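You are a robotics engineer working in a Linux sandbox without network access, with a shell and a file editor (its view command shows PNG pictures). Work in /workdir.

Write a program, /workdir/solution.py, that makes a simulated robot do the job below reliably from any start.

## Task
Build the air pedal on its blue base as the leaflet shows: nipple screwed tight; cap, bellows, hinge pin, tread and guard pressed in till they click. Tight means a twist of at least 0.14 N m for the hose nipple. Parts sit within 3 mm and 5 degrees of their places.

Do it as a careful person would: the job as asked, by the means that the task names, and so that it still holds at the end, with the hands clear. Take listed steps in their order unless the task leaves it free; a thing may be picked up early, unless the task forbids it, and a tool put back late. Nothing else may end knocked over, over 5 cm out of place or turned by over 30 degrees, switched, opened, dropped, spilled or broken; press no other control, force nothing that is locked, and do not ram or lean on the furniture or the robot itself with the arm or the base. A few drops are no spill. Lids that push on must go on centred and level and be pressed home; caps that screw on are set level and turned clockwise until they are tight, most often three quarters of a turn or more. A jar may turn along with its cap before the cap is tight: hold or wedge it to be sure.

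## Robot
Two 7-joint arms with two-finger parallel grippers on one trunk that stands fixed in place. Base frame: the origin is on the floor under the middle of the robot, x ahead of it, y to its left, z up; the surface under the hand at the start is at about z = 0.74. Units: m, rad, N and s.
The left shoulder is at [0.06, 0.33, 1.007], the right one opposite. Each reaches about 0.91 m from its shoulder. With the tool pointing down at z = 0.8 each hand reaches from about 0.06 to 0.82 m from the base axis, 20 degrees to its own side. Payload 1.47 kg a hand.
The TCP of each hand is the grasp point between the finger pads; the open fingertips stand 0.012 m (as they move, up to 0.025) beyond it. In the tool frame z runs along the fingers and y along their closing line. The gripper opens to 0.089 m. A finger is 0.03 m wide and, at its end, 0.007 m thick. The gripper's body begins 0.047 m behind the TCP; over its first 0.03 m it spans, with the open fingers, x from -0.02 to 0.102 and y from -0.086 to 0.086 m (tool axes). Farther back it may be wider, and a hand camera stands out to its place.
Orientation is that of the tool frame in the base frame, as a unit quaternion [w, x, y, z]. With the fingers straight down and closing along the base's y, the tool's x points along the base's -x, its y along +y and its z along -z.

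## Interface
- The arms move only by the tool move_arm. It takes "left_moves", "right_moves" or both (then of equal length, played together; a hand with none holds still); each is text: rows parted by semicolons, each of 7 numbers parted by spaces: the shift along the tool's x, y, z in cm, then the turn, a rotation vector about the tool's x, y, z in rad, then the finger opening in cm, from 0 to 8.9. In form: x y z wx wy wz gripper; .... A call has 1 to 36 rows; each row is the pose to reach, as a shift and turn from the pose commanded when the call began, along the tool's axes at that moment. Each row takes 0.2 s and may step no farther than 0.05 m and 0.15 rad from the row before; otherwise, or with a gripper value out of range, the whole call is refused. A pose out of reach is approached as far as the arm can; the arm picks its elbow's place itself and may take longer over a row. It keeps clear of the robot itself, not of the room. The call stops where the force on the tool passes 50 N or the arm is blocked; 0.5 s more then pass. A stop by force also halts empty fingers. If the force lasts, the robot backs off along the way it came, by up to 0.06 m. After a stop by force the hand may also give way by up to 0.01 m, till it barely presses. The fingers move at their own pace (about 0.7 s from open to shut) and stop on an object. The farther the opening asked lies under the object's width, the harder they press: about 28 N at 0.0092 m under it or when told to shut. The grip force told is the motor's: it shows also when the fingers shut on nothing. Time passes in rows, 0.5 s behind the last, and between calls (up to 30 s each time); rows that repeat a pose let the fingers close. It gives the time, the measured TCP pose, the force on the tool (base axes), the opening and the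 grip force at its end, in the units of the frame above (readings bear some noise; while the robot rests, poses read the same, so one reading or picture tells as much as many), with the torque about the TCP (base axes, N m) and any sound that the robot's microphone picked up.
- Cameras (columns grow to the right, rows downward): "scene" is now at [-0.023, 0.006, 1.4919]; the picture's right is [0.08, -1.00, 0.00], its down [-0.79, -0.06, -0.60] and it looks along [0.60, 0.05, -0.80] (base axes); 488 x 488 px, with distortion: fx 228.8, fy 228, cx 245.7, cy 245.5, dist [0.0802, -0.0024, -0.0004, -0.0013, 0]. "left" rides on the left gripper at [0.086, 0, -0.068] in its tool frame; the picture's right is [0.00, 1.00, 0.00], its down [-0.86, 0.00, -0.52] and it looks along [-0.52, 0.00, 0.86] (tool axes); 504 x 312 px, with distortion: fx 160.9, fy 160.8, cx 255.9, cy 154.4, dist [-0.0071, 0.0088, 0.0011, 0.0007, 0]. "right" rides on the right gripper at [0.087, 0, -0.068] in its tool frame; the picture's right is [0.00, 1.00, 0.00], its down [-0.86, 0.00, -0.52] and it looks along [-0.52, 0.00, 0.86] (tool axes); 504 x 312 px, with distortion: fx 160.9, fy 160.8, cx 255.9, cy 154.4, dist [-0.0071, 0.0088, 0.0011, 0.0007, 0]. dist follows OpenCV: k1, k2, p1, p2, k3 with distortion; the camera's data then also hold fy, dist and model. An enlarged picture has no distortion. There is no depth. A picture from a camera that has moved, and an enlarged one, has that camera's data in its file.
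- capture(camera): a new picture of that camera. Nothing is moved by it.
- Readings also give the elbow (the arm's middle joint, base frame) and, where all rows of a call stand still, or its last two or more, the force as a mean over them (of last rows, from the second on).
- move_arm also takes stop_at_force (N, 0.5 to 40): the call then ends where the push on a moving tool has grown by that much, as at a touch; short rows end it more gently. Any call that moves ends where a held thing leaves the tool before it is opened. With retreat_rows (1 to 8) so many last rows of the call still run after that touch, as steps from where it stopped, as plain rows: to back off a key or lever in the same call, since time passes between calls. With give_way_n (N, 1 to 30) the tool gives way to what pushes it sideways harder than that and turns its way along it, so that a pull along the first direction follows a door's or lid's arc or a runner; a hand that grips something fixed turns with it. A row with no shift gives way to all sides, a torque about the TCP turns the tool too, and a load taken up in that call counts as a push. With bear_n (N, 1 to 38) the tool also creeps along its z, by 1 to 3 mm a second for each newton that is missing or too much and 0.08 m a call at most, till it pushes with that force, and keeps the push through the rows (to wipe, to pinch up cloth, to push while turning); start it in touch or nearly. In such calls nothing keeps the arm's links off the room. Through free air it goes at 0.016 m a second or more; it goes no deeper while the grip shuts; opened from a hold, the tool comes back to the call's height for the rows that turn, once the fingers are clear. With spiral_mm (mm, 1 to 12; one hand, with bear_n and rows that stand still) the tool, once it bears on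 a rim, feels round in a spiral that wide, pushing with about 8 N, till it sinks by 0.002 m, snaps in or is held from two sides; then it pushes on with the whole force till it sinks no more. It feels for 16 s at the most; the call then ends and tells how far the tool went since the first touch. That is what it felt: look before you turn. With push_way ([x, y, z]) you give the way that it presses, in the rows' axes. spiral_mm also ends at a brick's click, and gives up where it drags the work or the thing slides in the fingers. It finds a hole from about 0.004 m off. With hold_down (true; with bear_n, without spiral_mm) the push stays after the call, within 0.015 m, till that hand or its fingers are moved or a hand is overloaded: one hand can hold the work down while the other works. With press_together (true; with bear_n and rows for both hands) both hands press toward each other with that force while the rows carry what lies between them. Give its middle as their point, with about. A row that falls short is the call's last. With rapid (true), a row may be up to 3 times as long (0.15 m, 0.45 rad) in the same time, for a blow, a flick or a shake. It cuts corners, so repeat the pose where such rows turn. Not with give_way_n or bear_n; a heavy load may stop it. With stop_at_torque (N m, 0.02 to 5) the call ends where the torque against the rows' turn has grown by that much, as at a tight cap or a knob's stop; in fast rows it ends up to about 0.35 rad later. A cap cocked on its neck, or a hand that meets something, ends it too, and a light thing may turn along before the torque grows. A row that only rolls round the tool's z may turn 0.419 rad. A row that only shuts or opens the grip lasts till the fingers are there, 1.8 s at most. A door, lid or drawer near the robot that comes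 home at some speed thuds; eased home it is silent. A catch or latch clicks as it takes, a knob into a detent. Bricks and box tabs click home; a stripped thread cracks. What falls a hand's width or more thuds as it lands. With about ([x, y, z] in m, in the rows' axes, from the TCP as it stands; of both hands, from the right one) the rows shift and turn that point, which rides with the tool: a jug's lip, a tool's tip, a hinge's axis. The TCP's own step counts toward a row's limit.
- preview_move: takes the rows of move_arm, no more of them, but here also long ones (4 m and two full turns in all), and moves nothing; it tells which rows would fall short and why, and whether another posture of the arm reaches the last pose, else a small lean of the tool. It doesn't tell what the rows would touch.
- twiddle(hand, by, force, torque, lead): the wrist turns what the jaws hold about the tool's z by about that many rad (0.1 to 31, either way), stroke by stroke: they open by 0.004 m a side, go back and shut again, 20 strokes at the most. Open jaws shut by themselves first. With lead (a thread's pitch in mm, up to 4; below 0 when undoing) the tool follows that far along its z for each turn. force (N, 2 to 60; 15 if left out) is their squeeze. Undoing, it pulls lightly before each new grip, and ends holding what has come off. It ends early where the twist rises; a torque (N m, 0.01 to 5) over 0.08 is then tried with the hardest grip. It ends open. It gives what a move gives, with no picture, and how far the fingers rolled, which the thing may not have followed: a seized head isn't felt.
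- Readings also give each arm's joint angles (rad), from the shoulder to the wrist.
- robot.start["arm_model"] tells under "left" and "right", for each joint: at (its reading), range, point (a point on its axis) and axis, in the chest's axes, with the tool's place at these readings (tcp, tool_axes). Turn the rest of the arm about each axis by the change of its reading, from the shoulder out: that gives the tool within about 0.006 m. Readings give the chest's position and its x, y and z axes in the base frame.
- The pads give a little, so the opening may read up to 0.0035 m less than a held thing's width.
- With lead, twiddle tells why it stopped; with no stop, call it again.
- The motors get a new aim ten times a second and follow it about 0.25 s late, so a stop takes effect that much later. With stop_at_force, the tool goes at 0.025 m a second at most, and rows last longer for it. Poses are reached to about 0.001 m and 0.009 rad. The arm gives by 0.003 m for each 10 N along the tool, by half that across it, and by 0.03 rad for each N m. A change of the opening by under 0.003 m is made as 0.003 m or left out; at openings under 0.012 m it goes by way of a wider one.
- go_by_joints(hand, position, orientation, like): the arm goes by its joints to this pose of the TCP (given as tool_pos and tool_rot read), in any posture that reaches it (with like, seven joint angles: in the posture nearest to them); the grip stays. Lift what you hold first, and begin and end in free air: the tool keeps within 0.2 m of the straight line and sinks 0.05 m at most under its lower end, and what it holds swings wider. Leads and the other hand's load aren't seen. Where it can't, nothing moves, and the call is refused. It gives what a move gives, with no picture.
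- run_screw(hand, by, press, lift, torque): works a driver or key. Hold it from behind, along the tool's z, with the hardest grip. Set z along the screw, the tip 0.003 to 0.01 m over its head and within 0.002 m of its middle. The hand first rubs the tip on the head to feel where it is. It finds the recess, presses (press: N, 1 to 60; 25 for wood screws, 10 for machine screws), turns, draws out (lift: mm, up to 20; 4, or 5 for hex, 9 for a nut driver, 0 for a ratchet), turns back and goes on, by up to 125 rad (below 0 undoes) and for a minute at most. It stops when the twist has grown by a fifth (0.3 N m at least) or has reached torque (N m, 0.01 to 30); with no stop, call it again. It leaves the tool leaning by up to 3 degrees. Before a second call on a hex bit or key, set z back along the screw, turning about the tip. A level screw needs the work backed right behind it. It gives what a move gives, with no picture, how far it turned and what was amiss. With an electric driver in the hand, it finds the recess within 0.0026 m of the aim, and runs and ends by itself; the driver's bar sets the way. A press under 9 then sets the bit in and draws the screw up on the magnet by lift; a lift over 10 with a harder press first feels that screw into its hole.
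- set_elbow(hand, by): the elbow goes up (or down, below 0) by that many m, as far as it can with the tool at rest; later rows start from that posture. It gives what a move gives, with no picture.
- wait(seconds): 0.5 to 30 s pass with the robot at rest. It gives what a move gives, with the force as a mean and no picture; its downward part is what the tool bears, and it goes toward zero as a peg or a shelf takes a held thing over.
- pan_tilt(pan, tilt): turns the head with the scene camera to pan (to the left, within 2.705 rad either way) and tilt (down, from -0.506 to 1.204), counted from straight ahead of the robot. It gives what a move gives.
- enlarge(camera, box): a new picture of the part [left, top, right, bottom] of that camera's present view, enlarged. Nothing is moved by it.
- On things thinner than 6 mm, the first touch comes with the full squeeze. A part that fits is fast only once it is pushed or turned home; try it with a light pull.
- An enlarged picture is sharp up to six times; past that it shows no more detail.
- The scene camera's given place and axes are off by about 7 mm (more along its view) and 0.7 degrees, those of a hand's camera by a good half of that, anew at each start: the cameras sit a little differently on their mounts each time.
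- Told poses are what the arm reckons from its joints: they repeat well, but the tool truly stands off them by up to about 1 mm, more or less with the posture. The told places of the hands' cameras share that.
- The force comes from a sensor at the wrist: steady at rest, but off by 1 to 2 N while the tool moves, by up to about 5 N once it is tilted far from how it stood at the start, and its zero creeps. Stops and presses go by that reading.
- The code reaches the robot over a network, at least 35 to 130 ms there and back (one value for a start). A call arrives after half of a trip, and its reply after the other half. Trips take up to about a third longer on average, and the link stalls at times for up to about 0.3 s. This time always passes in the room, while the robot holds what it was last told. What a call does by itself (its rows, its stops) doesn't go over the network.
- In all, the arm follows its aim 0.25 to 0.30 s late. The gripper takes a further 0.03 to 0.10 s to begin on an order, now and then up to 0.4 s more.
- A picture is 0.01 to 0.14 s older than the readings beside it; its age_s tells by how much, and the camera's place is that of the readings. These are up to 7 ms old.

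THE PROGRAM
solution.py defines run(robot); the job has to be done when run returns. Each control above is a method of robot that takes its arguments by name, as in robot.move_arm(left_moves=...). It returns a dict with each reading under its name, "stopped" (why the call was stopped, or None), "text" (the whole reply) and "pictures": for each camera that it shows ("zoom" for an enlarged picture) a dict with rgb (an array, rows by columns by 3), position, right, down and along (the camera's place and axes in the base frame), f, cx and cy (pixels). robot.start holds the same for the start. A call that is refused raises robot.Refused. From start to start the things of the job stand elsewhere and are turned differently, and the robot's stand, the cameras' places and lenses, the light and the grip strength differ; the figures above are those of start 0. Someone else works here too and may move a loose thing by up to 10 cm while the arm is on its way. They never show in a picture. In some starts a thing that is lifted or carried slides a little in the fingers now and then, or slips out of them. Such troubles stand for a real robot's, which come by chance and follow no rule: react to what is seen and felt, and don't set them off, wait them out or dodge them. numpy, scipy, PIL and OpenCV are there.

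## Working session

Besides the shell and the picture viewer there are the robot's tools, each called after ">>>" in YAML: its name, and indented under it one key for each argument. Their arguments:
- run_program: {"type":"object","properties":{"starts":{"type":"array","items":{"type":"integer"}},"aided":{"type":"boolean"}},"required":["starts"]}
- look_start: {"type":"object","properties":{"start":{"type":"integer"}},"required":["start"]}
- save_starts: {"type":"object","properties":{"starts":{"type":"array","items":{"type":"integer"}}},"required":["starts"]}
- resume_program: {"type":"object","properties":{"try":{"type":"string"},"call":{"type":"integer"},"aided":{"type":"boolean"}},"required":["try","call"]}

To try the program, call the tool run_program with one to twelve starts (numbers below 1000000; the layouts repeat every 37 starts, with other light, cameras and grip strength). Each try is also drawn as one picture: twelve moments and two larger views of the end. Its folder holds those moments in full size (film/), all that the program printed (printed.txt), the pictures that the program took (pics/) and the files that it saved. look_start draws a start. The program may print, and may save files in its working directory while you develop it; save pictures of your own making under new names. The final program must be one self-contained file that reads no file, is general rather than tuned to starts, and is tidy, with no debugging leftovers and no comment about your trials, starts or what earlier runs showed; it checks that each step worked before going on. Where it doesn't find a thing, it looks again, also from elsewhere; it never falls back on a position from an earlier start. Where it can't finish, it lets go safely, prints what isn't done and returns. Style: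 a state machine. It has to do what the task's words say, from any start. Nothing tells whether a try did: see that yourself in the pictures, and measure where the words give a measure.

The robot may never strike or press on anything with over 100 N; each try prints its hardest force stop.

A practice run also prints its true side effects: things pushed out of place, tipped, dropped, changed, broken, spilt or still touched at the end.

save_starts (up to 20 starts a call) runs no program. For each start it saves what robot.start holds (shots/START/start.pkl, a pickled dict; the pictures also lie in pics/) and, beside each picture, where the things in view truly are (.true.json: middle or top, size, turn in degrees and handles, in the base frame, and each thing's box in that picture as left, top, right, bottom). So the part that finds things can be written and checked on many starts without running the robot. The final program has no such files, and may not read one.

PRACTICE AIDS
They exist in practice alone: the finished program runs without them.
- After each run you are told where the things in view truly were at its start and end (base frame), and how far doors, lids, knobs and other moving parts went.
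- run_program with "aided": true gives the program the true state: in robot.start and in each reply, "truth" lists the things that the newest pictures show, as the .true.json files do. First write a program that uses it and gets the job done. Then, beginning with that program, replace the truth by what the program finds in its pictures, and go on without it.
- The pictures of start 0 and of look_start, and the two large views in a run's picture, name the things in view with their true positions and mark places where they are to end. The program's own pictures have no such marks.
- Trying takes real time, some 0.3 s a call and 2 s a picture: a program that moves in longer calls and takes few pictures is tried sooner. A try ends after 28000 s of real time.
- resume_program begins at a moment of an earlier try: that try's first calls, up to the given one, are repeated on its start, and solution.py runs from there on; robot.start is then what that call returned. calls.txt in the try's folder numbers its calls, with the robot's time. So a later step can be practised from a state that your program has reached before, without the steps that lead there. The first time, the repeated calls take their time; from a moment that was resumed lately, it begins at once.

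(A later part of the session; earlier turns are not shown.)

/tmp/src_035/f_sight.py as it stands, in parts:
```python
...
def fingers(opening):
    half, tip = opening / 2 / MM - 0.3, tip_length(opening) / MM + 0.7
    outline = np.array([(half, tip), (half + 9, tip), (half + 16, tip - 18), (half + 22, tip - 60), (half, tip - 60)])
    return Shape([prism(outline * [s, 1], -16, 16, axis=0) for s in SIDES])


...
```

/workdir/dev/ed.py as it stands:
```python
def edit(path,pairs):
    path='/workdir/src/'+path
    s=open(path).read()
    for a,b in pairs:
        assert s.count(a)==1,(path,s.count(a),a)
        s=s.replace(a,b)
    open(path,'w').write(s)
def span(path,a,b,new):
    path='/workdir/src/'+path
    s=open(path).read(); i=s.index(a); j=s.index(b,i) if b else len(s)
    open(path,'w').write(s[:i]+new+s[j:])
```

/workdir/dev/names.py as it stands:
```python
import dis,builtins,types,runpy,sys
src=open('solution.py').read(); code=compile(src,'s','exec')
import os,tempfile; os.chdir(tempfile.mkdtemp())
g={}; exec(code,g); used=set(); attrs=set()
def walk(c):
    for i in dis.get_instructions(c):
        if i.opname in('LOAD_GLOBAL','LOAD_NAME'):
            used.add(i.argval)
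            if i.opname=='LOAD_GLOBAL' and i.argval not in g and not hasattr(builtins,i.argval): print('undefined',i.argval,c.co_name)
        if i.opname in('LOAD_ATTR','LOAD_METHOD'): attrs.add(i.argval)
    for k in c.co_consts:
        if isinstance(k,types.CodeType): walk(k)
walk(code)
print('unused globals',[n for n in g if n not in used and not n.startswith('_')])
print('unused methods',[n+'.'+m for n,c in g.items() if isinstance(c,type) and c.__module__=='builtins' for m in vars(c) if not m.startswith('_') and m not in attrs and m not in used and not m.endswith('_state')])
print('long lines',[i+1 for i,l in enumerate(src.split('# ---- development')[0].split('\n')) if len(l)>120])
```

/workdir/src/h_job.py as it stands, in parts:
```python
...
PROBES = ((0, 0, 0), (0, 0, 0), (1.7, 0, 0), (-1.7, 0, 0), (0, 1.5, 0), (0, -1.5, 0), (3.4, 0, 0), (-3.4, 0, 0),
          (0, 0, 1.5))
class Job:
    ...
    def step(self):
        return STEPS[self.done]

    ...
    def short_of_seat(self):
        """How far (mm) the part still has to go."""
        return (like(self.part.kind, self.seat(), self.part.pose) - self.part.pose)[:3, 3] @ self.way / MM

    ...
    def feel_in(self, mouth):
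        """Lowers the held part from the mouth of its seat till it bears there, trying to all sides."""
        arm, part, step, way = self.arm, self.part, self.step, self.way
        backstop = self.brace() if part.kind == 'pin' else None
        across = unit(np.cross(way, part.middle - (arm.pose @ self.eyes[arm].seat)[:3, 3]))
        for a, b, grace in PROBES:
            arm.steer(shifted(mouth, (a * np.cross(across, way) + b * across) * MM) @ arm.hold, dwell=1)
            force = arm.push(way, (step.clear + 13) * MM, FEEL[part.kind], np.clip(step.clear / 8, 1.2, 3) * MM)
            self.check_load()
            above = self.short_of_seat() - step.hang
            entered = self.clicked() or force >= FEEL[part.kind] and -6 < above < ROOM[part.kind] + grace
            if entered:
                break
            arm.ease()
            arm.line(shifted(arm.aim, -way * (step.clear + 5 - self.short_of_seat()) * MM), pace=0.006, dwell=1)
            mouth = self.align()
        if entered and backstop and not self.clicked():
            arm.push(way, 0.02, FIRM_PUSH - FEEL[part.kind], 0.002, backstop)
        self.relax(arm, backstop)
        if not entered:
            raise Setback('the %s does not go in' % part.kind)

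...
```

```bash
cd /workdir; python3 - <<'EOF'
import sys; sys.path.insert(0,'dev')
from ed import *
edit('h_job.py',[('''        for a, b, grace in PROBES:
''','''        rim = -np.inf
        for a, b, grace in PROBES:
'''),('''            above = self.short_of_seat() - step.hang
''','''            above = self.short_of_seat() - step.hang
            rim = max(rim, above)
            if step.fasten != 'press' and rim - above > 0.75 * (step.clear - step.hang):
                # It has sunk well past the rim that it bore on, so it may just hang low in the fingers.
                grace = 3
''')])
EOF
python3 dev/names.py; bash dev/mk.sh; head -60 solution.py; grep -n -i 'start [0-9]\|trial\|debug\|truth\|open(\|pickle\|print(' solution.py
```

```text
unused globals ['run']
unused methods []
long lines []
"""Builds the air pedal on its blue base, in the order of the leaflet.

The things are found by fitting their shapes to the cameras' pictures. Each part is taken with a hold that also suits
its seat, lined up by eye, felt in, fastened and checked. Job, at the end of the file, is the state machine."""

import collections
import contextlib
import copy
import enum
import functools
import itertools

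import cv2
import numpy as np
from scipy.spatial import ConvexHull
from scipy.spatial.transform import Rotation

MM = 0.001
UP = np.array([0.0, 0.0, 1.0])
rad = np.radians


# ----------------------------------------------------------------------------
# Rigid motions (4 x 4 matrices) and convex solids
# ----------------------------------------------------------------------------

def rot(w):
    return Rotation.from_rotvec(w).as_matrix()


def rotvec(R):
    return Rotation.from_matrix(R).as_rotvec()


def rot_x(a):
    c, s = np.cos(a), np.sin(a)
    return np.array([[1, 0, 0], [0, c, -s], [0, s, c]])


def rot_y(a):
    c, s = np.cos(a), np.sin(a)
    return np.array([[c, 0, s], [0, 1, 0], [-s, 0, c]])


def rot_z(a):
    c, s = np.cos(a), np.sin(a)
    return np.array([[c, -s, 0], [s, c, 0], [0, 0, 1]])


def frame(p=(0, 0, 0), R=None):
    T = np.eye(4)
    T[:3, 3] = p
    if R is not None:
        T[:3, :3] = R
    return T


def inv(T):
    return frame(-T[:3, :3].T @ T[:3, 3], T[:3, :3].T)

1791:                print('%s: %s' % (state.name, setback))
2202:        print('fitted: the', part.kind)
2227:        print('The air pedal is built.')
2243:        print('Not done:', ', '.join(step.kind for step in STEPS[self.done:]) or 'parking the hands')
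```

>>> run_program:
  starts: [100047,100048,100049,100050,100051,100052,100053,100054,100055,100056,100057,100058]

```text
start 100047: the program ran to its end; ended at 791 s after 562 calls; force stops 0; side effects: none; picture: runs/054_start100047/film.png
truly, at the start (base frame, m): return spring middle [0.749, -0.155, 0.755], turned 173.0 degrees; return spring middle [0.547, -0.061, 0.755], turned 37.0 degrees; pedal treadle middle [0.421, 0.169, 0.753], turned 28.0 degrees; hose nipple middle [0.725, -0.273, 0.752], turned -26.0 degrees; dust cap middle [0.511, -0.084, 0.747], turned 85.0 degrees; air bellows middle [0.714, 0.212, 0.755], turned 169.0 degrees; hinge pin middle [0.618, -0.202, 0.757], turned -77.0 degrees; ribbed tread middle [0.599, 0.251, 0.752], turned 49.0 degrees; toe guard middle [0.851, 0.293, 0.765], turned 54.0 degrees; belt pulley middle [0.403, 0.555, 0.749], turned -90.0 degrees; cooling fan middle [0.405, 0.65, 0.746], turned -90.0 degrees; carbon brush middle [0.47, 0.591, 0.756], turned -95.0 degrees; carbon brush middle [0.47, 0.664, 0.756], turned -85.0 degrees; pedal parts board middle [0.648, -0.212, 0.75], turned -87.0 degrees; bearing board middle [0.5, 0.595, 0.75], turned -90.0 degrees; ball bearing middle [0.532, 0.622, 0.759], turned -90.0 degrees
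truly, at the end (base frame, m): return spring middle [0.609, 0.039, 0.766], turned 77.0 degrees; return spring middle [0.608, 0.064, 0.766], turned 125.0 degrees; pedal treadle middle [0.571, 0.051, 0.772], turned -91.0 degrees; hose nipple middle [0.673, 0.051, 0.772], turned 145.0 degrees; dust cap middle [0.673, 0.05, 0.786], turned -93.0 degrees; air bellows middle [0.565, 0.052, 0.766], turned 145.0 degrees; hinge pin middle [0.52, 0.046, 0.772], turned -178.0 degrees; ribbed tread middle [0.578, 0.051, 0.787], turned 89.0 degrees; toe guard middle [0.62, 0.051, 0.799], turned 89.0 degrees; belt pulley middle [0.403, 0.555, 0.749], turned -90.0 degrees; carbon brush middle [0.47, 0.591, 0.756], turned -95.0 degrees; shaft cap middle [0.532, 0.514, 0.756], turned -90.0 degrees; green spade terminal middle [0.509, -0.536, 0.743], turned -180.0 degrees; cooling fan middle [0.405, 0.65, 0.746], turned -90.0 degrees; shaft collar middle [0.532, 0.568, 0.756], turned -90.0 degrees; bearing board middle [0.5, 0.595, 0.75], turned -90.0 degrees
fitted: the nipple
fitted: the cap
fitted: the bellows
fitted: the spring
fitted: the spring
SEAT: the left arm was stopped: stopped (left hand): the held thing left the tool; the commanded pose is now the measured one
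fitted: the treadle
fitted: the pin
fitted: the tread
fitted: the guard
The air pedal is built.

start 100048: the program ran to its end; ended at 652 s after 508 calls; force stops 0; side effects: none; picture: runs/054_start100048/film.png
truly, at the start (base frame, m): return spring middle [0.729, 0.003, 0.755], turned -79.0 degrees; return spring middle [0.673, -0.165, 0.755], turned -70.0 degrees; pedal treadle middle [0.663, 0.154, 0.753], turned 91.0 degrees; hose nipple middle [0.471, -0.1, 0.752], turned -156.0 degrees; dust cap middle [0.429, -0.05, 0.747], turned -69.0 degrees; air bellows middle [0.416, 0.058, 0.755], turned -24.0 degrees; hinge pin middle [0.51, -0.241, 0.757], turned -40.0 degrees; ribbed tread middle [0.389, 0.177, 0.746], turned 147.0 degrees; toe guard middle [0.661, 0.289, 0.765], turned -36.0 degrees; tread rest middle [0.54, 0.235, 0.748], turned -90.0 degrees; pedal base middle [0.594, 0.0, 0.763], turned -90.0 degrees; pedal parts board middle [0.54, -0.23, 0.75], turned -51.0 degrees; shaft cap middle [0.532, 0.464, 0.756], turned -90.0 degrees; motor armature middle [0.66, 0.48, 0.854], turned -90.0 degrees; belt pulley middle [0.403, 0.505, 0.749], turned -90.0 degrees; shaft collar middle [0.532, 0.518, 0.756], turned -90.0 degrees
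truly, at the end (base frame, m): return spring middle [0.608, -0.011, 0.766], turned -93.0 degrees; pedal treadle middle [0.571, 0.002, 0.772], turned -91.0 degrees; hose nipple middle [0.673, 0.0, 0.772], turned 155.0 degrees; dust cap middle [0.673, 0.0, 0.785], turned -136.0 degrees; air bellows middle [0.565, 0.002, 0.766], turned -46.0 degrees; hinge pin middle [0.52, -0.004, 0.772], turned 180.0 degrees; ribbed tread middle [0.577, 0.002, 0.787], turned -91.0 degrees; toe guard middle [0.62, 0.001, 0.799], turned 89.0 degrees; belt pulley middle [0.403, 0.505, 0.749], turned -90.0 degrees; carbon brush middle [0.47, 0.541, 0.756], turned -95.0 degrees; cooling fan middle [0.405, 0.6, 0.746], turned -90.0 degrees; bearing board middle [0.5, 0.545, 0.75], turned -90.0 degrees; shaft cap middle [0.532, 0.464, 0.756], turned -90.0 degrees; carbon brush middle [0.47, 0.614, 0.756], turned -85.0 degrees; shaft collar middle [0.532, 0.518, 0.756], turned -90.0 degrees; ball bearing middle [0.532, 0.572, 0.759], turned -90.0 degrees
fitted: the nipple
fitted: the cap
fitted: the bellows
fitted: the spring
fitted: the spring
fitted: the treadle
fitted: the pin
fitted: the tread
fitted: the guard
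The air pedal is built.

start 100049: the program ran to its end; ended at 787 s after 617 calls; force stops 0; side effects: none; picture: runs/054_start100049/film.png
truly, at the start (base frame, m): return spring middle [0.543, -0.085, 0.748], turned -112.0 degrees; return spring middle [0.753, 0.052, 0.755], turned -57.0 degrees; pedal treadle middle [0.69, 0.241, 0.753], turned 165.0 degrees; hose nipple middle [0.472, -0.138, 0.752], turned 104.0 degrees; dust cap middle [0.662, -0.303, 0.747], turned -131.0 degrees; air bellows middle [0.431, -0.031, 0.755], turned 11.0 degrees; hinge pin middle [0.586, -0.12, 0.757], turned -98.0 degrees; ribbed tread middle [0.526, 0.307, 0.752], turned -19.0 degrees; toe guard middle [0.71, 0.373, 0.765], turned -175.0 degrees; tread rest middle [0.49, 0.25, 0.748], turned -96.0 degrees; pedal parts board middle [0.609, -0.142, 0.75], turned -113.0 degrees; pedal base middle [0.594, 0.05, 0.763], turned -90.0 degrees; green motor wire middle [0.576, -0.459, 0.748]; shaft cap middle [0.532, 0.514, 0.756], turned -90.0 degrees; black motor wire middle [0.598, -0.475, 0.75]; belt pulley middle [0.403, 0.555, 0.749], turned -90.0 degrees
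truly, at the end (base frame, m): return spring middle [0.609, 0.04, 0.766], turned 33.0 degrees; return spring middle [0.609, 0.065, 0.766], turned 9.0 degrees; pedal treadle middle [0.571, 0.053, 0.772], turned -91.0 degrees; hose nipple middle [0.673, 0.051, 0.772], turned 134.0 degrees; dust cap middle [0.673, 0.051, 0.785], turned -123.0 degrees; air bellows middle [0.565, 0.054, 0.766], turned -168.0 degrees; hinge pin middle [0.52, 0.048, 0.772], turned -3.0 degrees; ribbed tread middle [0.578, 0.053, 0.787], turned -91.0 degrees; toe guard middle [0.62, 0.053, 0.799], turned 89.0 degrees; belt pulley middle [0.403, 0.555, 0.749], turned -90.0 degrees; carbon brush middle [0.47, 0.591, 0.756], turned -95.0 degrees; shaft cap middle [0.532, 0.514, 0.756], turned -90.0 degrees; green spade terminal middle [0.509, -0.536, 0.743], turned -180.0 degrees; cooling fan middle [0.405, 0.65, 0.746], turned -90.0 degrees; bearing board middle [0.5, 0.595, 0.75], turned -90.0 degrees; shaft collar middle [0.532, 0.568, 0.756], turned -90.0 degrees
fitted: the nipple
fitted: the cap
fitted: the bellows
fitted: the spring
fitted: the spring
fitted: the treadle
fitted: the pin
TAKE: the tread has been moved
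fitted: the tread
fitted: the guard
The air pedal is built.

start 100050: the program ran to its end; ended at 688 s after 553 calls; force stops 0; side effects: none; picture: runs/054_start100050/film.png
truly, at the start (base frame, m): return spring middle [0.54, -0.325, 0.755], turned -31.0 degrees; return spring middle [0.567, -0.153, 0.755], turned 53.0 degrees; pedal treadle middle [0.718, 0.07, 0.753], turned -93.0 degrees; hose nipple middle [0.642, -0.25, 0.752], turned -172.0 degrees; dust cap middle [0.672, -0.387, 0.747], turned 13.0 degrees; air bellows middle [0.524, 0.0, 0.755], turned 77.0 degrees; hinge pin middle [0.735, -0.201, 0.757], turned -73.0 degrees; ribbed tread middle [0.493, 0.144, 0.753], turned 71.0 degrees; toe guard middle [0.84, 0.204, 0.765], turned 44.0 degrees; tread rest middle [0.565, 0.136, 0.748], turned -78.0 degrees; pedal base middle [0.694, -0.05, 0.763], turned -90.0 degrees; green motor wire middle [0.676, -0.559, 0.748]; belt pulley middle [0.503, 0.455, 0.749], turned -90.0 degrees; black motor wire middle [0.698, -0.575, 0.75]; shaft cap middle [0.632, 0.414, 0.756], turned -90.0 degrees; green spade terminal middle [0.609, -0.636, 0.743], turned -180.0 degrees
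truly, at the end (base frame, m): return spring middle [0.707, -0.034, 0.766], turned 14.0 degrees; return spring middle [0.706, -0.061, 0.766], turned 30.0 degrees; pedal treadle middle [0.67, -0.046, 0.772], turned -91.0 degrees; hose nipple middle [0.772, -0.048, 0.772], turned -152.0 degrees; dust cap middle [0.772, -0.048, 0.785], turned -135.0 degrees; air bellows middle [0.664, -0.046, 0.766], turned 10.0 degrees; hinge pin middle [0.619, -0.053, 0.772], turned -5.0 degrees; ribbed tread middle [0.677, -0.046, 0.787], turned 89.0 degrees; toe guard middle [0.719, -0.047, 0.799], turned 89.0 degrees; belt pulley middle [0.503, 0.455, 0.749], turned -90.0 degrees; cooling fan middle [0.505, 0.55, 0.746], turned -90.0 degrees; carbon brush middle [0.57, 0.491, 0.756], turned -95.0 degrees; carbon brush middle [0.57, 0.564, 0.756], turned -85.0 degrees; bearing board middle [0.6, 0.495, 0.75], turned -90.0 degrees; shaft collar middle [0.632, 0.468, 0.756], turned -90.0 degrees; ball bearing middle [0.632, 0.522, 0.759], turned -90.0 degrees
fitted: the nipple
fitted: the cap
fitted: the bellows
fitted: the spring
fitted: the spring
fitted: the treadle
fitted: the pin
fitted: the tread
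fitted: the guard
The air pedal is built.

start 100051: the program ran to its end; ended at 790 s after 582 calls; force stops 0; side effects: none; picture: runs/054_start100051/film.png
truly, at the start (base frame, m): return spring middle [0.537, -0.259, 0.755], turned -122.0 degrees; return spring middle [0.575, -0.147, 0.755], turned 3.0 degrees; pedal treadle middle [0.726, 0.262, 0.753], turned -48.0 degrees; hose nipple middle [0.788, -0.101, 0.752], turned -88.0 degrees; dust cap middle [0.463, -0.07, 0.747], turned 89.0 degrees; air bellows middle [0.58, -0.009, 0.755], turned 5.0 degrees; hinge pin middle [0.651, -0.126, 0.757], turned -71.0 degrees; ribbed tread middle [0.602, 0.231, 0.746], turned 166.0 degrees; toe guard middle [0.769, 0.434, 0.765], turned 101.0 degrees; pedal base middle [0.644, 0.1, 0.763], turned -90.0 degrees; tread rest middle [0.59, 0.335, 0.748], turned -90.0 degrees; pedal parts board middle [0.683, -0.132, 0.75], turned -82.0 degrees
truly, at the end (base frame, m): return spring middle [0.659, 0.09, 0.766], turned -146.0 degrees; return spring middle [0.659, 0.115, 0.766], turned 91.0 degrees; pedal treadle middle [0.622, 0.104, 0.772], turned -91.0 degrees; dust cap middle [0.724, 0.102, 0.786], turned -115.0 degrees; air bellows middle [0.616, 0.104, 0.766], turned 137.0 degrees; hinge pin middle [0.57, 0.098, 0.772], turned -3.0 degrees; ribbed tread middle [0.628, 0.104, 0.787], turned 89.0 degrees; toe guard middle [0.671, 0.103, 0.799], turned 89.0 degrees; belt pulley middle [0.453, 0.605, 0.749], turned -90.0 degrees; green spade terminal middle [0.559, -0.486, 0.743], turned -180.0 degrees; carbon brush middle [0.52, 0.641, 0.756], turned -95.0 degrees; shaft cap middle [0.582, 0.564, 0.756], turned -90.0 degrees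; cooling fan middle [0.455, 0.7, 0.746], turned -90.0 degrees; black spade terminal middle [0.599, -0.486, 0.743], turned -180.0 degrees; bearing board middle [0.55, 0.645, 0.75], turned -90.0 degrees; shaft collar middle [0.582, 0.618, 0.756], turned -90.0 degrees
TAKE: the nipple is not where it was
fitted: the nipple
fitted: the cap
fitted: the bellows
fitted: the spring
fitted: the spring
fitted: the treadle
fitted: the pin
fitted: the tread
fitted: the guard
The air pedal is built.

start 100052: the program ran to its end; ended at 763 s after 538 calls; force stops 0; side effects: none; picture: runs/054_start100052/film.png
truly, at the start (base frame, m): return spring middle [0.704, -0.473, 0.755], turned 172.0 degrees; return spring middle [0.772, -0.149, 0.755], turned -138.0 degrees; pedal treadle middle [0.643, 0.037, 0.753], turned -78.0 degrees; hose nipple middle [0.651, -0.421, 0.752], turned -97.0 degrees; dust cap middle [0.631, -0.224, 0.747], turned -126.0 degrees; air bellows middle [0.52, -0.281, 0.755], turned -72.0 degrees; hinge pin middle [0.69, -0.279, 0.757], turned -78.0 degrees; ribbed tread middle [0.5, 0.186, 0.753], turned 27.0 degrees; toe guard middle [0.75, 0.159, 0.765], turned -165.0 degrees; tread rest middle [0.507, 0.138, 0.748], turned -101.0 degrees; pedal base middle [0.644, -0.1, 0.763], turned -90.0 degrees; shaft cap middle [0.582, 0.364, 0.756], turned -90.0 degrees; belt pulley middle [0.453, 0.405, 0.749], turned -90.0 degrees; pedal parts board middle [0.721, -0.289, 0.75], turned -88.0 degrees; motor armature middle [0.71, 0.38, 0.854], turned -90.0 degrees; shaft collar middle [0.582, 0.418, 0.756], turned -90.0 degrees
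truly, at the end (base frame, m): return spring middle [0.657, -0.111, 0.766], turned 124.0 degrees; pedal treadle middle [0.619, -0.097, 0.772], turned -92.0 degrees; hose nipple middle [0.721, -0.1, 0.772], turned -160.0 degrees; dust cap middle [0.721, -0.1, 0.785], turned 165.0 degrees; air bellows middle [0.613, -0.097, 0.766], turned 14.0 degrees; hinge pin middle [0.568, -0.103, 0.772], turned -164.0 degrees; ribbed tread middle [0.626, -0.097, 0.787], turned 89.0 degrees; toe guard middle [0.668, -0.099, 0.799], turned 88.0 degrees; cooling fan middle [0.455, 0.5, 0.746], turned -90.0 degrees; belt pulley middle [0.453, 0.405, 0.749], turned -90.0 degrees; carbon brush middle [0.52, 0.441, 0.756], turned -95.0 degrees; carbon brush middle [0.52, 0.514, 0.756], turned -85.0 degrees; bearing board middle [0.55, 0.445, 0.75], turned -90.0 degrees; ball bearing middle [0.582, 0.472, 0.759], turned -90.0 degrees; ball bearing middle [0.582, 0.526, 0.759], turned -90.0 degrees; shaft collar middle [0.582, 0.418, 0.756], turned -90.0 degrees
fitted: the nipple
fitted: the cap
fitted: the bellows
fitted: the spring
fitted: the spring
fitted: the treadle
fitted: the pin
fitted: the tread
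fitted: the guard
The air pedal is built.

start 100053: the program ran to its end; ended at 667 s after 508 calls; force stops 0; side effects: none; picture: runs/054_start100053/film.png
truly, at the start (base frame, m): return spring middle [0.53, -0.162, 0.755], turned -134.0 degrees; return spring middle [0.741, -0.068, 0.755], turned 122.0 degrees; pedal treadle middle [0.609, 0.095, 0.753], turned -83.0 degrees; hose nipple middle [0.632, -0.413, 0.752], turned -144.0 degrees; dust cap middle [0.443, -0.182, 0.747], turned -74.0 degrees; air bellows middle [0.437, -0.094, 0.755], turned 148.0 degrees; hinge pin middle [0.594, -0.287, 0.757], turned -69.0 degrees; ribbed tread middle [0.422, 0.119, 0.746], turned -176.0 degrees; toe guard middle [0.689, 0.242, 0.765], turned -151.0 degrees; tread rest middle [0.54, 0.185, 0.748], turned -90.0 degrees; pedal base middle [0.594, -0.05, 0.763], turned -90.0 degrees; pedal parts board middle [0.626, -0.292, 0.75], turned -80.0 degrees; shaft cap middle [0.532, 0.414, 0.756], turned -90.0 degrees; motor armature middle [0.66, 0.43, 0.854], turned -90.0 degrees; belt pulley middle [0.403, 0.455, 0.749], turned -90.0 degrees
truly, at the end (base frame, m): return spring middle [0.608, -0.036, 0.766], turned -46.0 degrees; pedal treadle middle [0.571, -0.048, 0.772], turned -91.0 degrees; hose nipple middle [0.673, -0.05, 0.772], turned -148.0 degrees; dust cap middle [0.673, -0.05, 0.786], turned 92.0 degrees; air bellows middle [0.565, -0.047, 0.766], turned -76.0 degrees; hinge pin middle [0.52, -0.053, 0.772], turned 178.0 degrees; ribbed tread middle [0.577, -0.048, 0.787], turned -92.0 degrees; toe guard middle [0.62, -0.048, 0.799], turned 89.0 degrees; belt pulley middle [0.403, 0.455, 0.749], turned -90.0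 degrees; cooling fan middle [0.405, 0.55, 0.746], turned -90.0 degrees; carbon brush middle [0.47, 0.491, 0.756], turned -95.0 degrees; carbon brush middle [0.47, 0.564, 0.756], turned -85.0 degrees; bearing board middle [0.5, 0.495, 0.75], turned -90.0 degrees; shaft collar middle [0.532, 0.468, 0.756], turned -90.0 degrees; ball bearing middle [0.532, 0.522, 0.759], turned -90.0 degrees; shaft cap middle [0.532, 0.414, 0.756], turned -90.0 degrees
TAKE: the nipple is not where it was
fitted: the nipple
fitted: the cap
fitted: the bellows
fitted: the spring
fitted: the spring
fitted: the treadle
fitted: the pin
fitted: the tread
fitted: the guard
The air pedal is built.

start 100054: the program ran to its end; ended at 794 s after 610 calls; force stops 0; side effects: none; picture: runs/054_start100054/film.png
truly, at the start (base frame, m): return spring middle [0.605, -0.168, 0.755], turned 8.0 degrees; return spring middle [0.434, -0.117, 0.755], turned -57.0 degrees; pedal treadle middle [0.693, 0.114, 0.753], turned 179.0 degrees; hose nipple middle [0.759, -0.183, 0.752], turned 133.0 degrees; dust cap middle [0.506, -0.163, 0.747], turned -135.0 degrees; air bellows middle [0.431, 0.099, 0.755], turned -15.0 degrees; hinge pin middle [0.699, -0.285, 0.757], turned -59.0 degrees; ribbed tread middle [0.79, -0.049, 0.746], turned 171.0 degrees; toe guard middle [0.671, 0.273, 0.765], turned -9.0 degrees; tread rest middle [0.59, 0.185, 0.748], turned -90.0 degrees; pedal base middle [0.644, -0.05, 0.763], turned -90.0 degrees; shaft cap middle [0.582, 0.414, 0.756], turned -90.0 degrees; belt pulley middle [0.453, 0.455, 0.749], turned -90.0 degrees; motor armature middle [0.71, 0.43, 0.854], turned -90.0 degrees
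truly, at the end (base frame, m): return spring middle [0.659, -0.036, 0.766], turned 96.0 degrees; return spring middle [0.658, -0.062, 0.766], turned -81.0 degrees; pedal treadle middle [0.622, -0.047, 0.772], turned -92.0 degrees; hose nipple middle [0.723, -0.051, 0.772], turned -125.0 degrees; dust cap middle [0.723, -0.051, 0.785], turned 134.0 degrees; air bellows middle [0.616, -0.047, 0.766], turned 140.0 degrees; hinge pin middle [0.57, -0.053, 0.772], turned 179.0 degrees; ribbed tread middle [0.628, -0.048, 0.787], turned 88.0 degrees; toe guard middle [0.671, -0.049, 0.799], turned 88.0 degrees; belt pulley middle [0.453, 0.455, 0.749], turned -90.0 degrees; cooling fan middle [0.455, 0.55, 0.746], turned -90.0 degrees; carbon brush middle [0.52, 0.491, 0.756], turned -95.0 degrees; carbon brush middle [0.52, 0.564, 0.756], turned -85.0 degrees; bearing board middle [0.55, 0.495, 0.75], turned -90.0 degrees; shaft collar middle [0.582, 0.468, 0.756], turned -90.0 degrees; ball bearing middle [0.582, 0.522, 0.759], turned -90.0 degrees
fitted: the nipple
fitted: the cap
fitted: the bellows
fitted: the spring
fitted: the spring
fitted: the treadle
fitted: the pin
fitted: the tread
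fitted: the guard
The air pedal is built.

start 100055: the program ran to its end; ended at 684 s after 520 calls; force stops 0; side effects: none; picture: runs/054_start100055/film.png
truly, at the start (base frame, m): return spring middle [0.691, -0.166, 0.755], turned 18.0 degrees; return spring middle [0.839, -0.291, 0.755], turned 26.0 degrees; pedal treadle middle [0.701, 0.097, 0.753], turned -26.0 degrees; hose nipple middle [0.56, -0.248, 0.752], turned -16.0 degrees; dust cap middle [0.556, -0.361, 0.747], turned -137.0 degrees; air bellows middle [0.424, 0.163, 0.755], turned -34.0 degrees; hinge pin middle [0.629, -0.267, 0.757], turned -79.0 degrees; ribbed tread middle [0.588, 0.18, 0.758], turned -178.0 degrees; toe guard middle [0.719, 0.246, 0.765], turned -80.0 degrees; carbon brush middle [0.47, 0.564, 0.756], turned -85.0 degrees; ball bearing middle [0.532, 0.576, 0.759], turned -90.0 degrees; ball bearing middle [0.532, 0.522, 0.759], turned -90.0 degrees; cooling fan middle [0.405, 0.55, 0.746], turned -90.0 degrees; carbon brush middle [0.47, 0.491, 0.756], turned -95.0 degrees; bearing board middle [0.5, 0.495, 0.75], turned -90.0 degrees; shaft collar middle [0.532, 0.468, 0.756], turned -90.0 degrees
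truly, at the end (base frame, m): pedal treadle middle [0.571, -0.048, 0.772], turned -92.0 degrees; hose nipple middle [0.673, -0.05, 0.772], turned -66.0 degrees; dust cap middle [0.674, -0.05, 0.786], turned -115.0 degrees; air bellows middle [0.565, -0.047, 0.766], turned 122.0 degrees; hinge pin middle [0.52, -0.053, 0.772], turned -178.0 degrees; ribbed tread middle [0.578, -0.048, 0.787], turned -92.0 degrees; toe guard middle [0.62, -0.049, 0.799], turned 88.0 degrees; belt pulley middle [0.403, 0.455, 0.749], turned -90.0 degrees; cooling fan middle [0.405, 0.55, 0.746], turned -90.0 degrees; carbon brush middle [0.47, 0.491, 0.756], turned -95.0 degrees; carbon brush middle [0.47, 0.564, 0.756], turned -85.0 degrees; bearing board middle [0.5, 0.495, 0.75], turned -90.0 degrees; shaft collar middle [0.532, 0.468, 0.756], turned -90.0 degrees; ball bearing middle [0.532, 0.522, 0.759], turned -90.0 degrees; shaft cap middle [0.532, 0.414, 0.756], turned -90.0 degrees; ball bearing middle [0.532, 0.576, 0.759], turned -90.0 degrees
TAKE: the nipple has been moved
fitted: the nipple
fitted: the cap
fitted: the bellows
fitted: the spring
fitted: the spring
fitted: the treadle
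fitted: the pin
fitted: the tread
fitted: the guard
The air pedal is built.

start 100056: the program ran to its end; ended at 756 s after 575 calls; force stops 0; side effects: none; picture: runs/054_start100056/film.png
truly, at the start (base frame, m): return spring middle [0.829, -0.018, 0.755], turned 154.0 degrees; return spring middle [0.529, 0.089, 0.755], turned 163.0 degrees; pedal treadle middle [0.692, 0.158, 0.753], turned -87.0 degrees; hose nipple middle [0.609, -0.16, 0.752], turned -151.0 degrees; dust cap middle [0.825, -0.101, 0.747], turned -11.0 degrees; air bellows middle [0.469, 0.048, 0.755], turned 148.0 degrees; hinge pin middle [0.708, -0.163, 0.757], turned -76.0 degrees; ribbed tread middle [0.49, 0.167, 0.746], turned 21.0 degrees; toe guard middle [0.777, 0.293, 0.765], turned -111.0 degrees; tread rest middle [0.64, 0.285, 0.748], turned -90.0 degrees; pedal base middle [0.694, 0.05, 0.763], turned -90.0 degrees; pedal parts board middle [0.738, -0.172, 0.75], turned -86.0 degrees
truly, at the end (base frame, m): return spring middle [0.705, 0.041, 0.766], turned -3.0 degrees; return spring middle [0.707, 0.067, 0.766], turned 55.0 degrees; pedal treadle middle [0.669, 0.056, 0.772], turned -92.0 degrees; hose nipple middle [0.771, 0.051, 0.772], turned -115.0 degrees; dust cap middle [0.771, 0.051, 0.786], turned -114.0 degrees; air bellows middle [0.663, 0.056, 0.766], turned 55.0 degrees; hinge pin middle [0.617, 0.05, 0.772], turned 180.0 degrees; ribbed tread middle [0.675, 0.056, 0.787], turned -92.0 degrees; toe guard middle [0.718, 0.053, 0.799], turned 88.0 degrees; belt pulley middle [0.503, 0.555, 0.749], turned -90.0 degrees; cooling fan middle [0.505, 0.65, 0.746], turned -90.0 degrees; carbon brush middle [0.57, 0.591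, 0.756], turned -95.0 degrees; green spade terminal middle [0.609, -0.536, 0.743], turned -180.0 degrees; shaft cap middle [0.632, 0.514, 0.756], turned -90.0 degrees; bearing board middle [0.6, 0.595, 0.75], turned -90.0 degrees; carbon brush middle [0.57, 0.664, 0.756], turned -85.0 degrees
fitted: the nipple
fitted: the cap
fitted: the bellows
TAKE: the spring has slipped out
fitted: the spring
fitted: the spring
fitted: the treadle
fitted: the pin
fitted: the tread
fitted: the guard
The air pedal is built.

start 100057: the program ran to its end; ended at 667 s after 502 calls; force stops 0; side effects: none; picture: runs/054_start100057/film.png
truly, at the start (base frame, m): return spring middle [0.641, -0.342, 0.755], turned -114.0 degrees; return spring middle [0.492, -0.104, 0.755], turned -117.0 degrees; pedal treadle middle [0.546, 0.317, 0.753], turned 89.0 degrees; hose nipple middle [0.481, -0.269, 0.752], turned -28.0 degrees; dust cap middle [0.427, -0.066, 0.747], turned 65.0 degrees; air bellows middle [0.767, 0.326, 0.755], turned 122.0 degrees; hinge pin middle [0.632, -0.182, 0.757], turned -70.0 degrees; ribbed tread middle [0.672, 0.225, 0.746], turned -160.0 degrees; toe guard middle [0.43, 0.041, 0.765], turned -100.0 degrees; tread rest middle [0.54, 0.235, 0.748], turned -90.0 degrees; pedal base middle [0.594, 0.0, 0.763], turned -90.0 degrees; pedal parts board middle [0.664, -0.188, 0.75], turned -80.0 degrees; shaft cap middle [0.532, 0.464, 0.756], turned -90.0 degrees; motor armature middle [0.66, 0.48, 0.854], turned -90.0 degrees
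truly, at the end (base frame, m): return spring middle [0.608, -0.012, 0.766], turned 178.0 degrees; return spring middle [0.609, 0.014, 0.766], turned -29.0 degrees; pedal treadle middle [0.572, 0.003, 0.772], turned -91.0 degrees; hose nipple middle [0.673, 0.0, 0.772], turned -159.0 degrees; dust cap middle [0.674, 0.0, 0.786], turned -134.0 degrees; air bellows middle [0.565, 0.002, 0.766], turned -106.0 degrees; hinge pin middle [0.52, -0.004, 0.772], turned -178.0 degrees; ribbed tread middle [0.578, 0.003, 0.787], turned -91.0 degrees; toe guard middle [0.62, 0.001, 0.799], turned 89.0 degrees; belt pulley middle [0.403, 0.505, 0.749], turned -90.0 degrees; carbon brush middle [0.47, 0.541, 0.756], turned -95.0 degrees; cooling fan middle [0.405, 0.6, 0.746], turned -90.0 degrees; bearing board middle [0.5, 0.545, 0.75], turned -90.0 degrees; shaft cap middle [0.532, 0.464, 0.756], turned -90.0 degrees; carbon brush middle [0.47, 0.614, 0.756], turned -85.0 degrees; shaft collar middle [0.532, 0.518, 0.756], turned -90.0 degrees
fitted: the nipple
fitted: the cap
fitted: the bellows
fitted: the spring
fitted: the spring
fitted: the treadle
fitted: the pin
fitted: the tread
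fitted: the guard
The air pedal is built.

start 100058: the program ran to its end; ended at 793 s after 594 calls; force stops 0; side effects: none; picture: runs/054_start100058/film.png
truly, at the start (base frame, m): return spring middle [0.477, -0.14, 0.755], turned -47.0 degrees; return spring middle [0.633, -0.326, 0.755], turned 95.0 degrees; pedal treadle middle [0.856, 0.223, 0.753], turned 101.0 degrees; hose nipple middle [0.677, -0.253, 0.752], turned 80.0 degrees; dust cap middle [0.543, -0.301, 0.747], turned -173.0 degrees; air bellows middle [0.709, 0.088, 0.755], turned 127.0 degrees; hinge pin middle [0.729, -0.269, 0.757], turned -81.0 degrees; ribbed tread middle [0.636, 0.191, 0.753], turned -157.0 degrees; toe guard middle [0.458, 0.01, 0.765], turned -163.0 degrees; carbon brush middle [0.57, 0.564, 0.756], turned -85.0 degrees; cooling fan middle [0.505, 0.55, 0.746], turned -90.0 degrees; ball bearing middle [0.632, 0.576, 0.759], turned -90.0 degrees; carbon brush middle [0.57, 0.491, 0.756], turned -95.0 degrees; ball bearing middle [0.632, 0.522, 0.759], turned -90.0 degrees; belt pulley middle [0.503, 0.455, 0.749], turned -90.0 degrees; bearing board middle [0.6, 0.495, 0.75], turned -90.0 degrees
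truly, at the end (base frame, m): pedal treadle middle [0.67, -0.046, 0.772], turned -91.0 degrees; hose nipple middle [0.772, -0.048, 0.772], turned -170.0 degrees; dust cap middle [0.772, -0.048, 0.785], turned -144.0 degrees; air bellows middle [0.664, -0.047, 0.766], turned -105.0 degrees; hinge pin middle [0.619, -0.053, 0.772], turned -4.0 degrees; ribbed tread middle [0.677, -0.046, 0.787], turned -91.0 degrees; toe guard middle [0.719, -0.048, 0.799], turned 89.0 degrees; belt pulley middle [0.503, 0.455, 0.749], turned -90.0 degrees; cooling fan middle [0.505, 0.55, 0.746], turned -90.0 degrees; carbon brush middle [0.57, 0.491, 0.756], turned -95.0 degrees; carbon brush middle [0.57, 0.564, 0.756], turned -85.0 degrees; bearing board middle [0.6, 0.495, 0.75], turned -90.0 degrees; shaft collar middle [0.632, 0.468, 0.756], turned -90.0 degrees; ball bearing middle [0.632, 0.522, 0.759], turned -90.0 degrees; shaft cap middle [0.632, 0.414, 0.756], turned -90.0 degrees; ball bearing middle [0.632, 0.576, 0.759], turned -90.0 degrees
fitted: the nipple
fitted: the cap
TAKE: the bellows has been moved
fitted: the bellows
fitted: the spring
fitted: the spring
fitted: the treadle
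fitted: the pin
fitted: the tread
fitted: the guard
The air pedal is built.
```

```bash
cd /workdir; cp solution.py dev/clean_v2.py; cat dev/verify.py; python3 dev/verify.py 054; ls runs/054_start100055 runs/054_start100055/film
```

```text
import sys, glob, json, numpy as np
from PIL import Image, ImageDraw
runs = sorted(glob.glob('runs/%s_start*' % sys.argv[1]))
S = 250
m = Image.new('RGB', (S * 6, S * ((len(runs) + 1) // 2)))
for k, r in enumerate(runs):
    fs = sorted(glob.glob(r + '/pics/*_zoom.png'), key=lambda f: int(f.split('/')[-1].split('_')[0]))
    js = [json.load(open(f[:-3] + 'json')) for f in fs]
    scene = [i for i, j in enumerate(js) if j['position'][2] > 1.4]
    close = [i for i in scene if i + 1 in scene and js[i + 1]['f'] < 600 and js[i]['f'] > 900]
    def green(i):
        a = np.asarray(Image.open(fs[i]).convert('RGB')).astype(int)[150:300, 170:320]
        return ((a[..., 1] > 1.35 * a[..., 0]) & (a[..., 1] > 1.15 * a[..., 2])).sum()
    picks = [max(close, key=green), close[-1], len(fs) - 1]
    for c, i in enumerate(picks):
        im = Image.open(fs[i]).convert('RGB'); w, h = im.size
        im = im.crop((w * .18, h * .18, w * .82, h * .82)) if c < 2 else im.crop(((w - h) / 2, 0, (w + h) / 2, h))
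        im = im.resize((S, S)); ImageDraw.Draw(im).text((2, 2), r.split('start')[1] + ' ' + fs[i].split('/')[-1][:-9], fill=(255, 0, 255))
        m.paste(im, ((k % 2 * 3 + c) * S, k // 2 * S))
m.save('/tmp/m.png')
runs/054_start100055:
calls.txt
film
film.png
pics
printed.txt
solution.py

runs/054_start100055/film:
00_0s.png
01_22s.png
02_63s.png
03_87s.png
04_125s.png
05_159s.png
06_228s.png
07_284s.png
08_390s.png
09_481s.png
10_627s.png
11_684s.png
```

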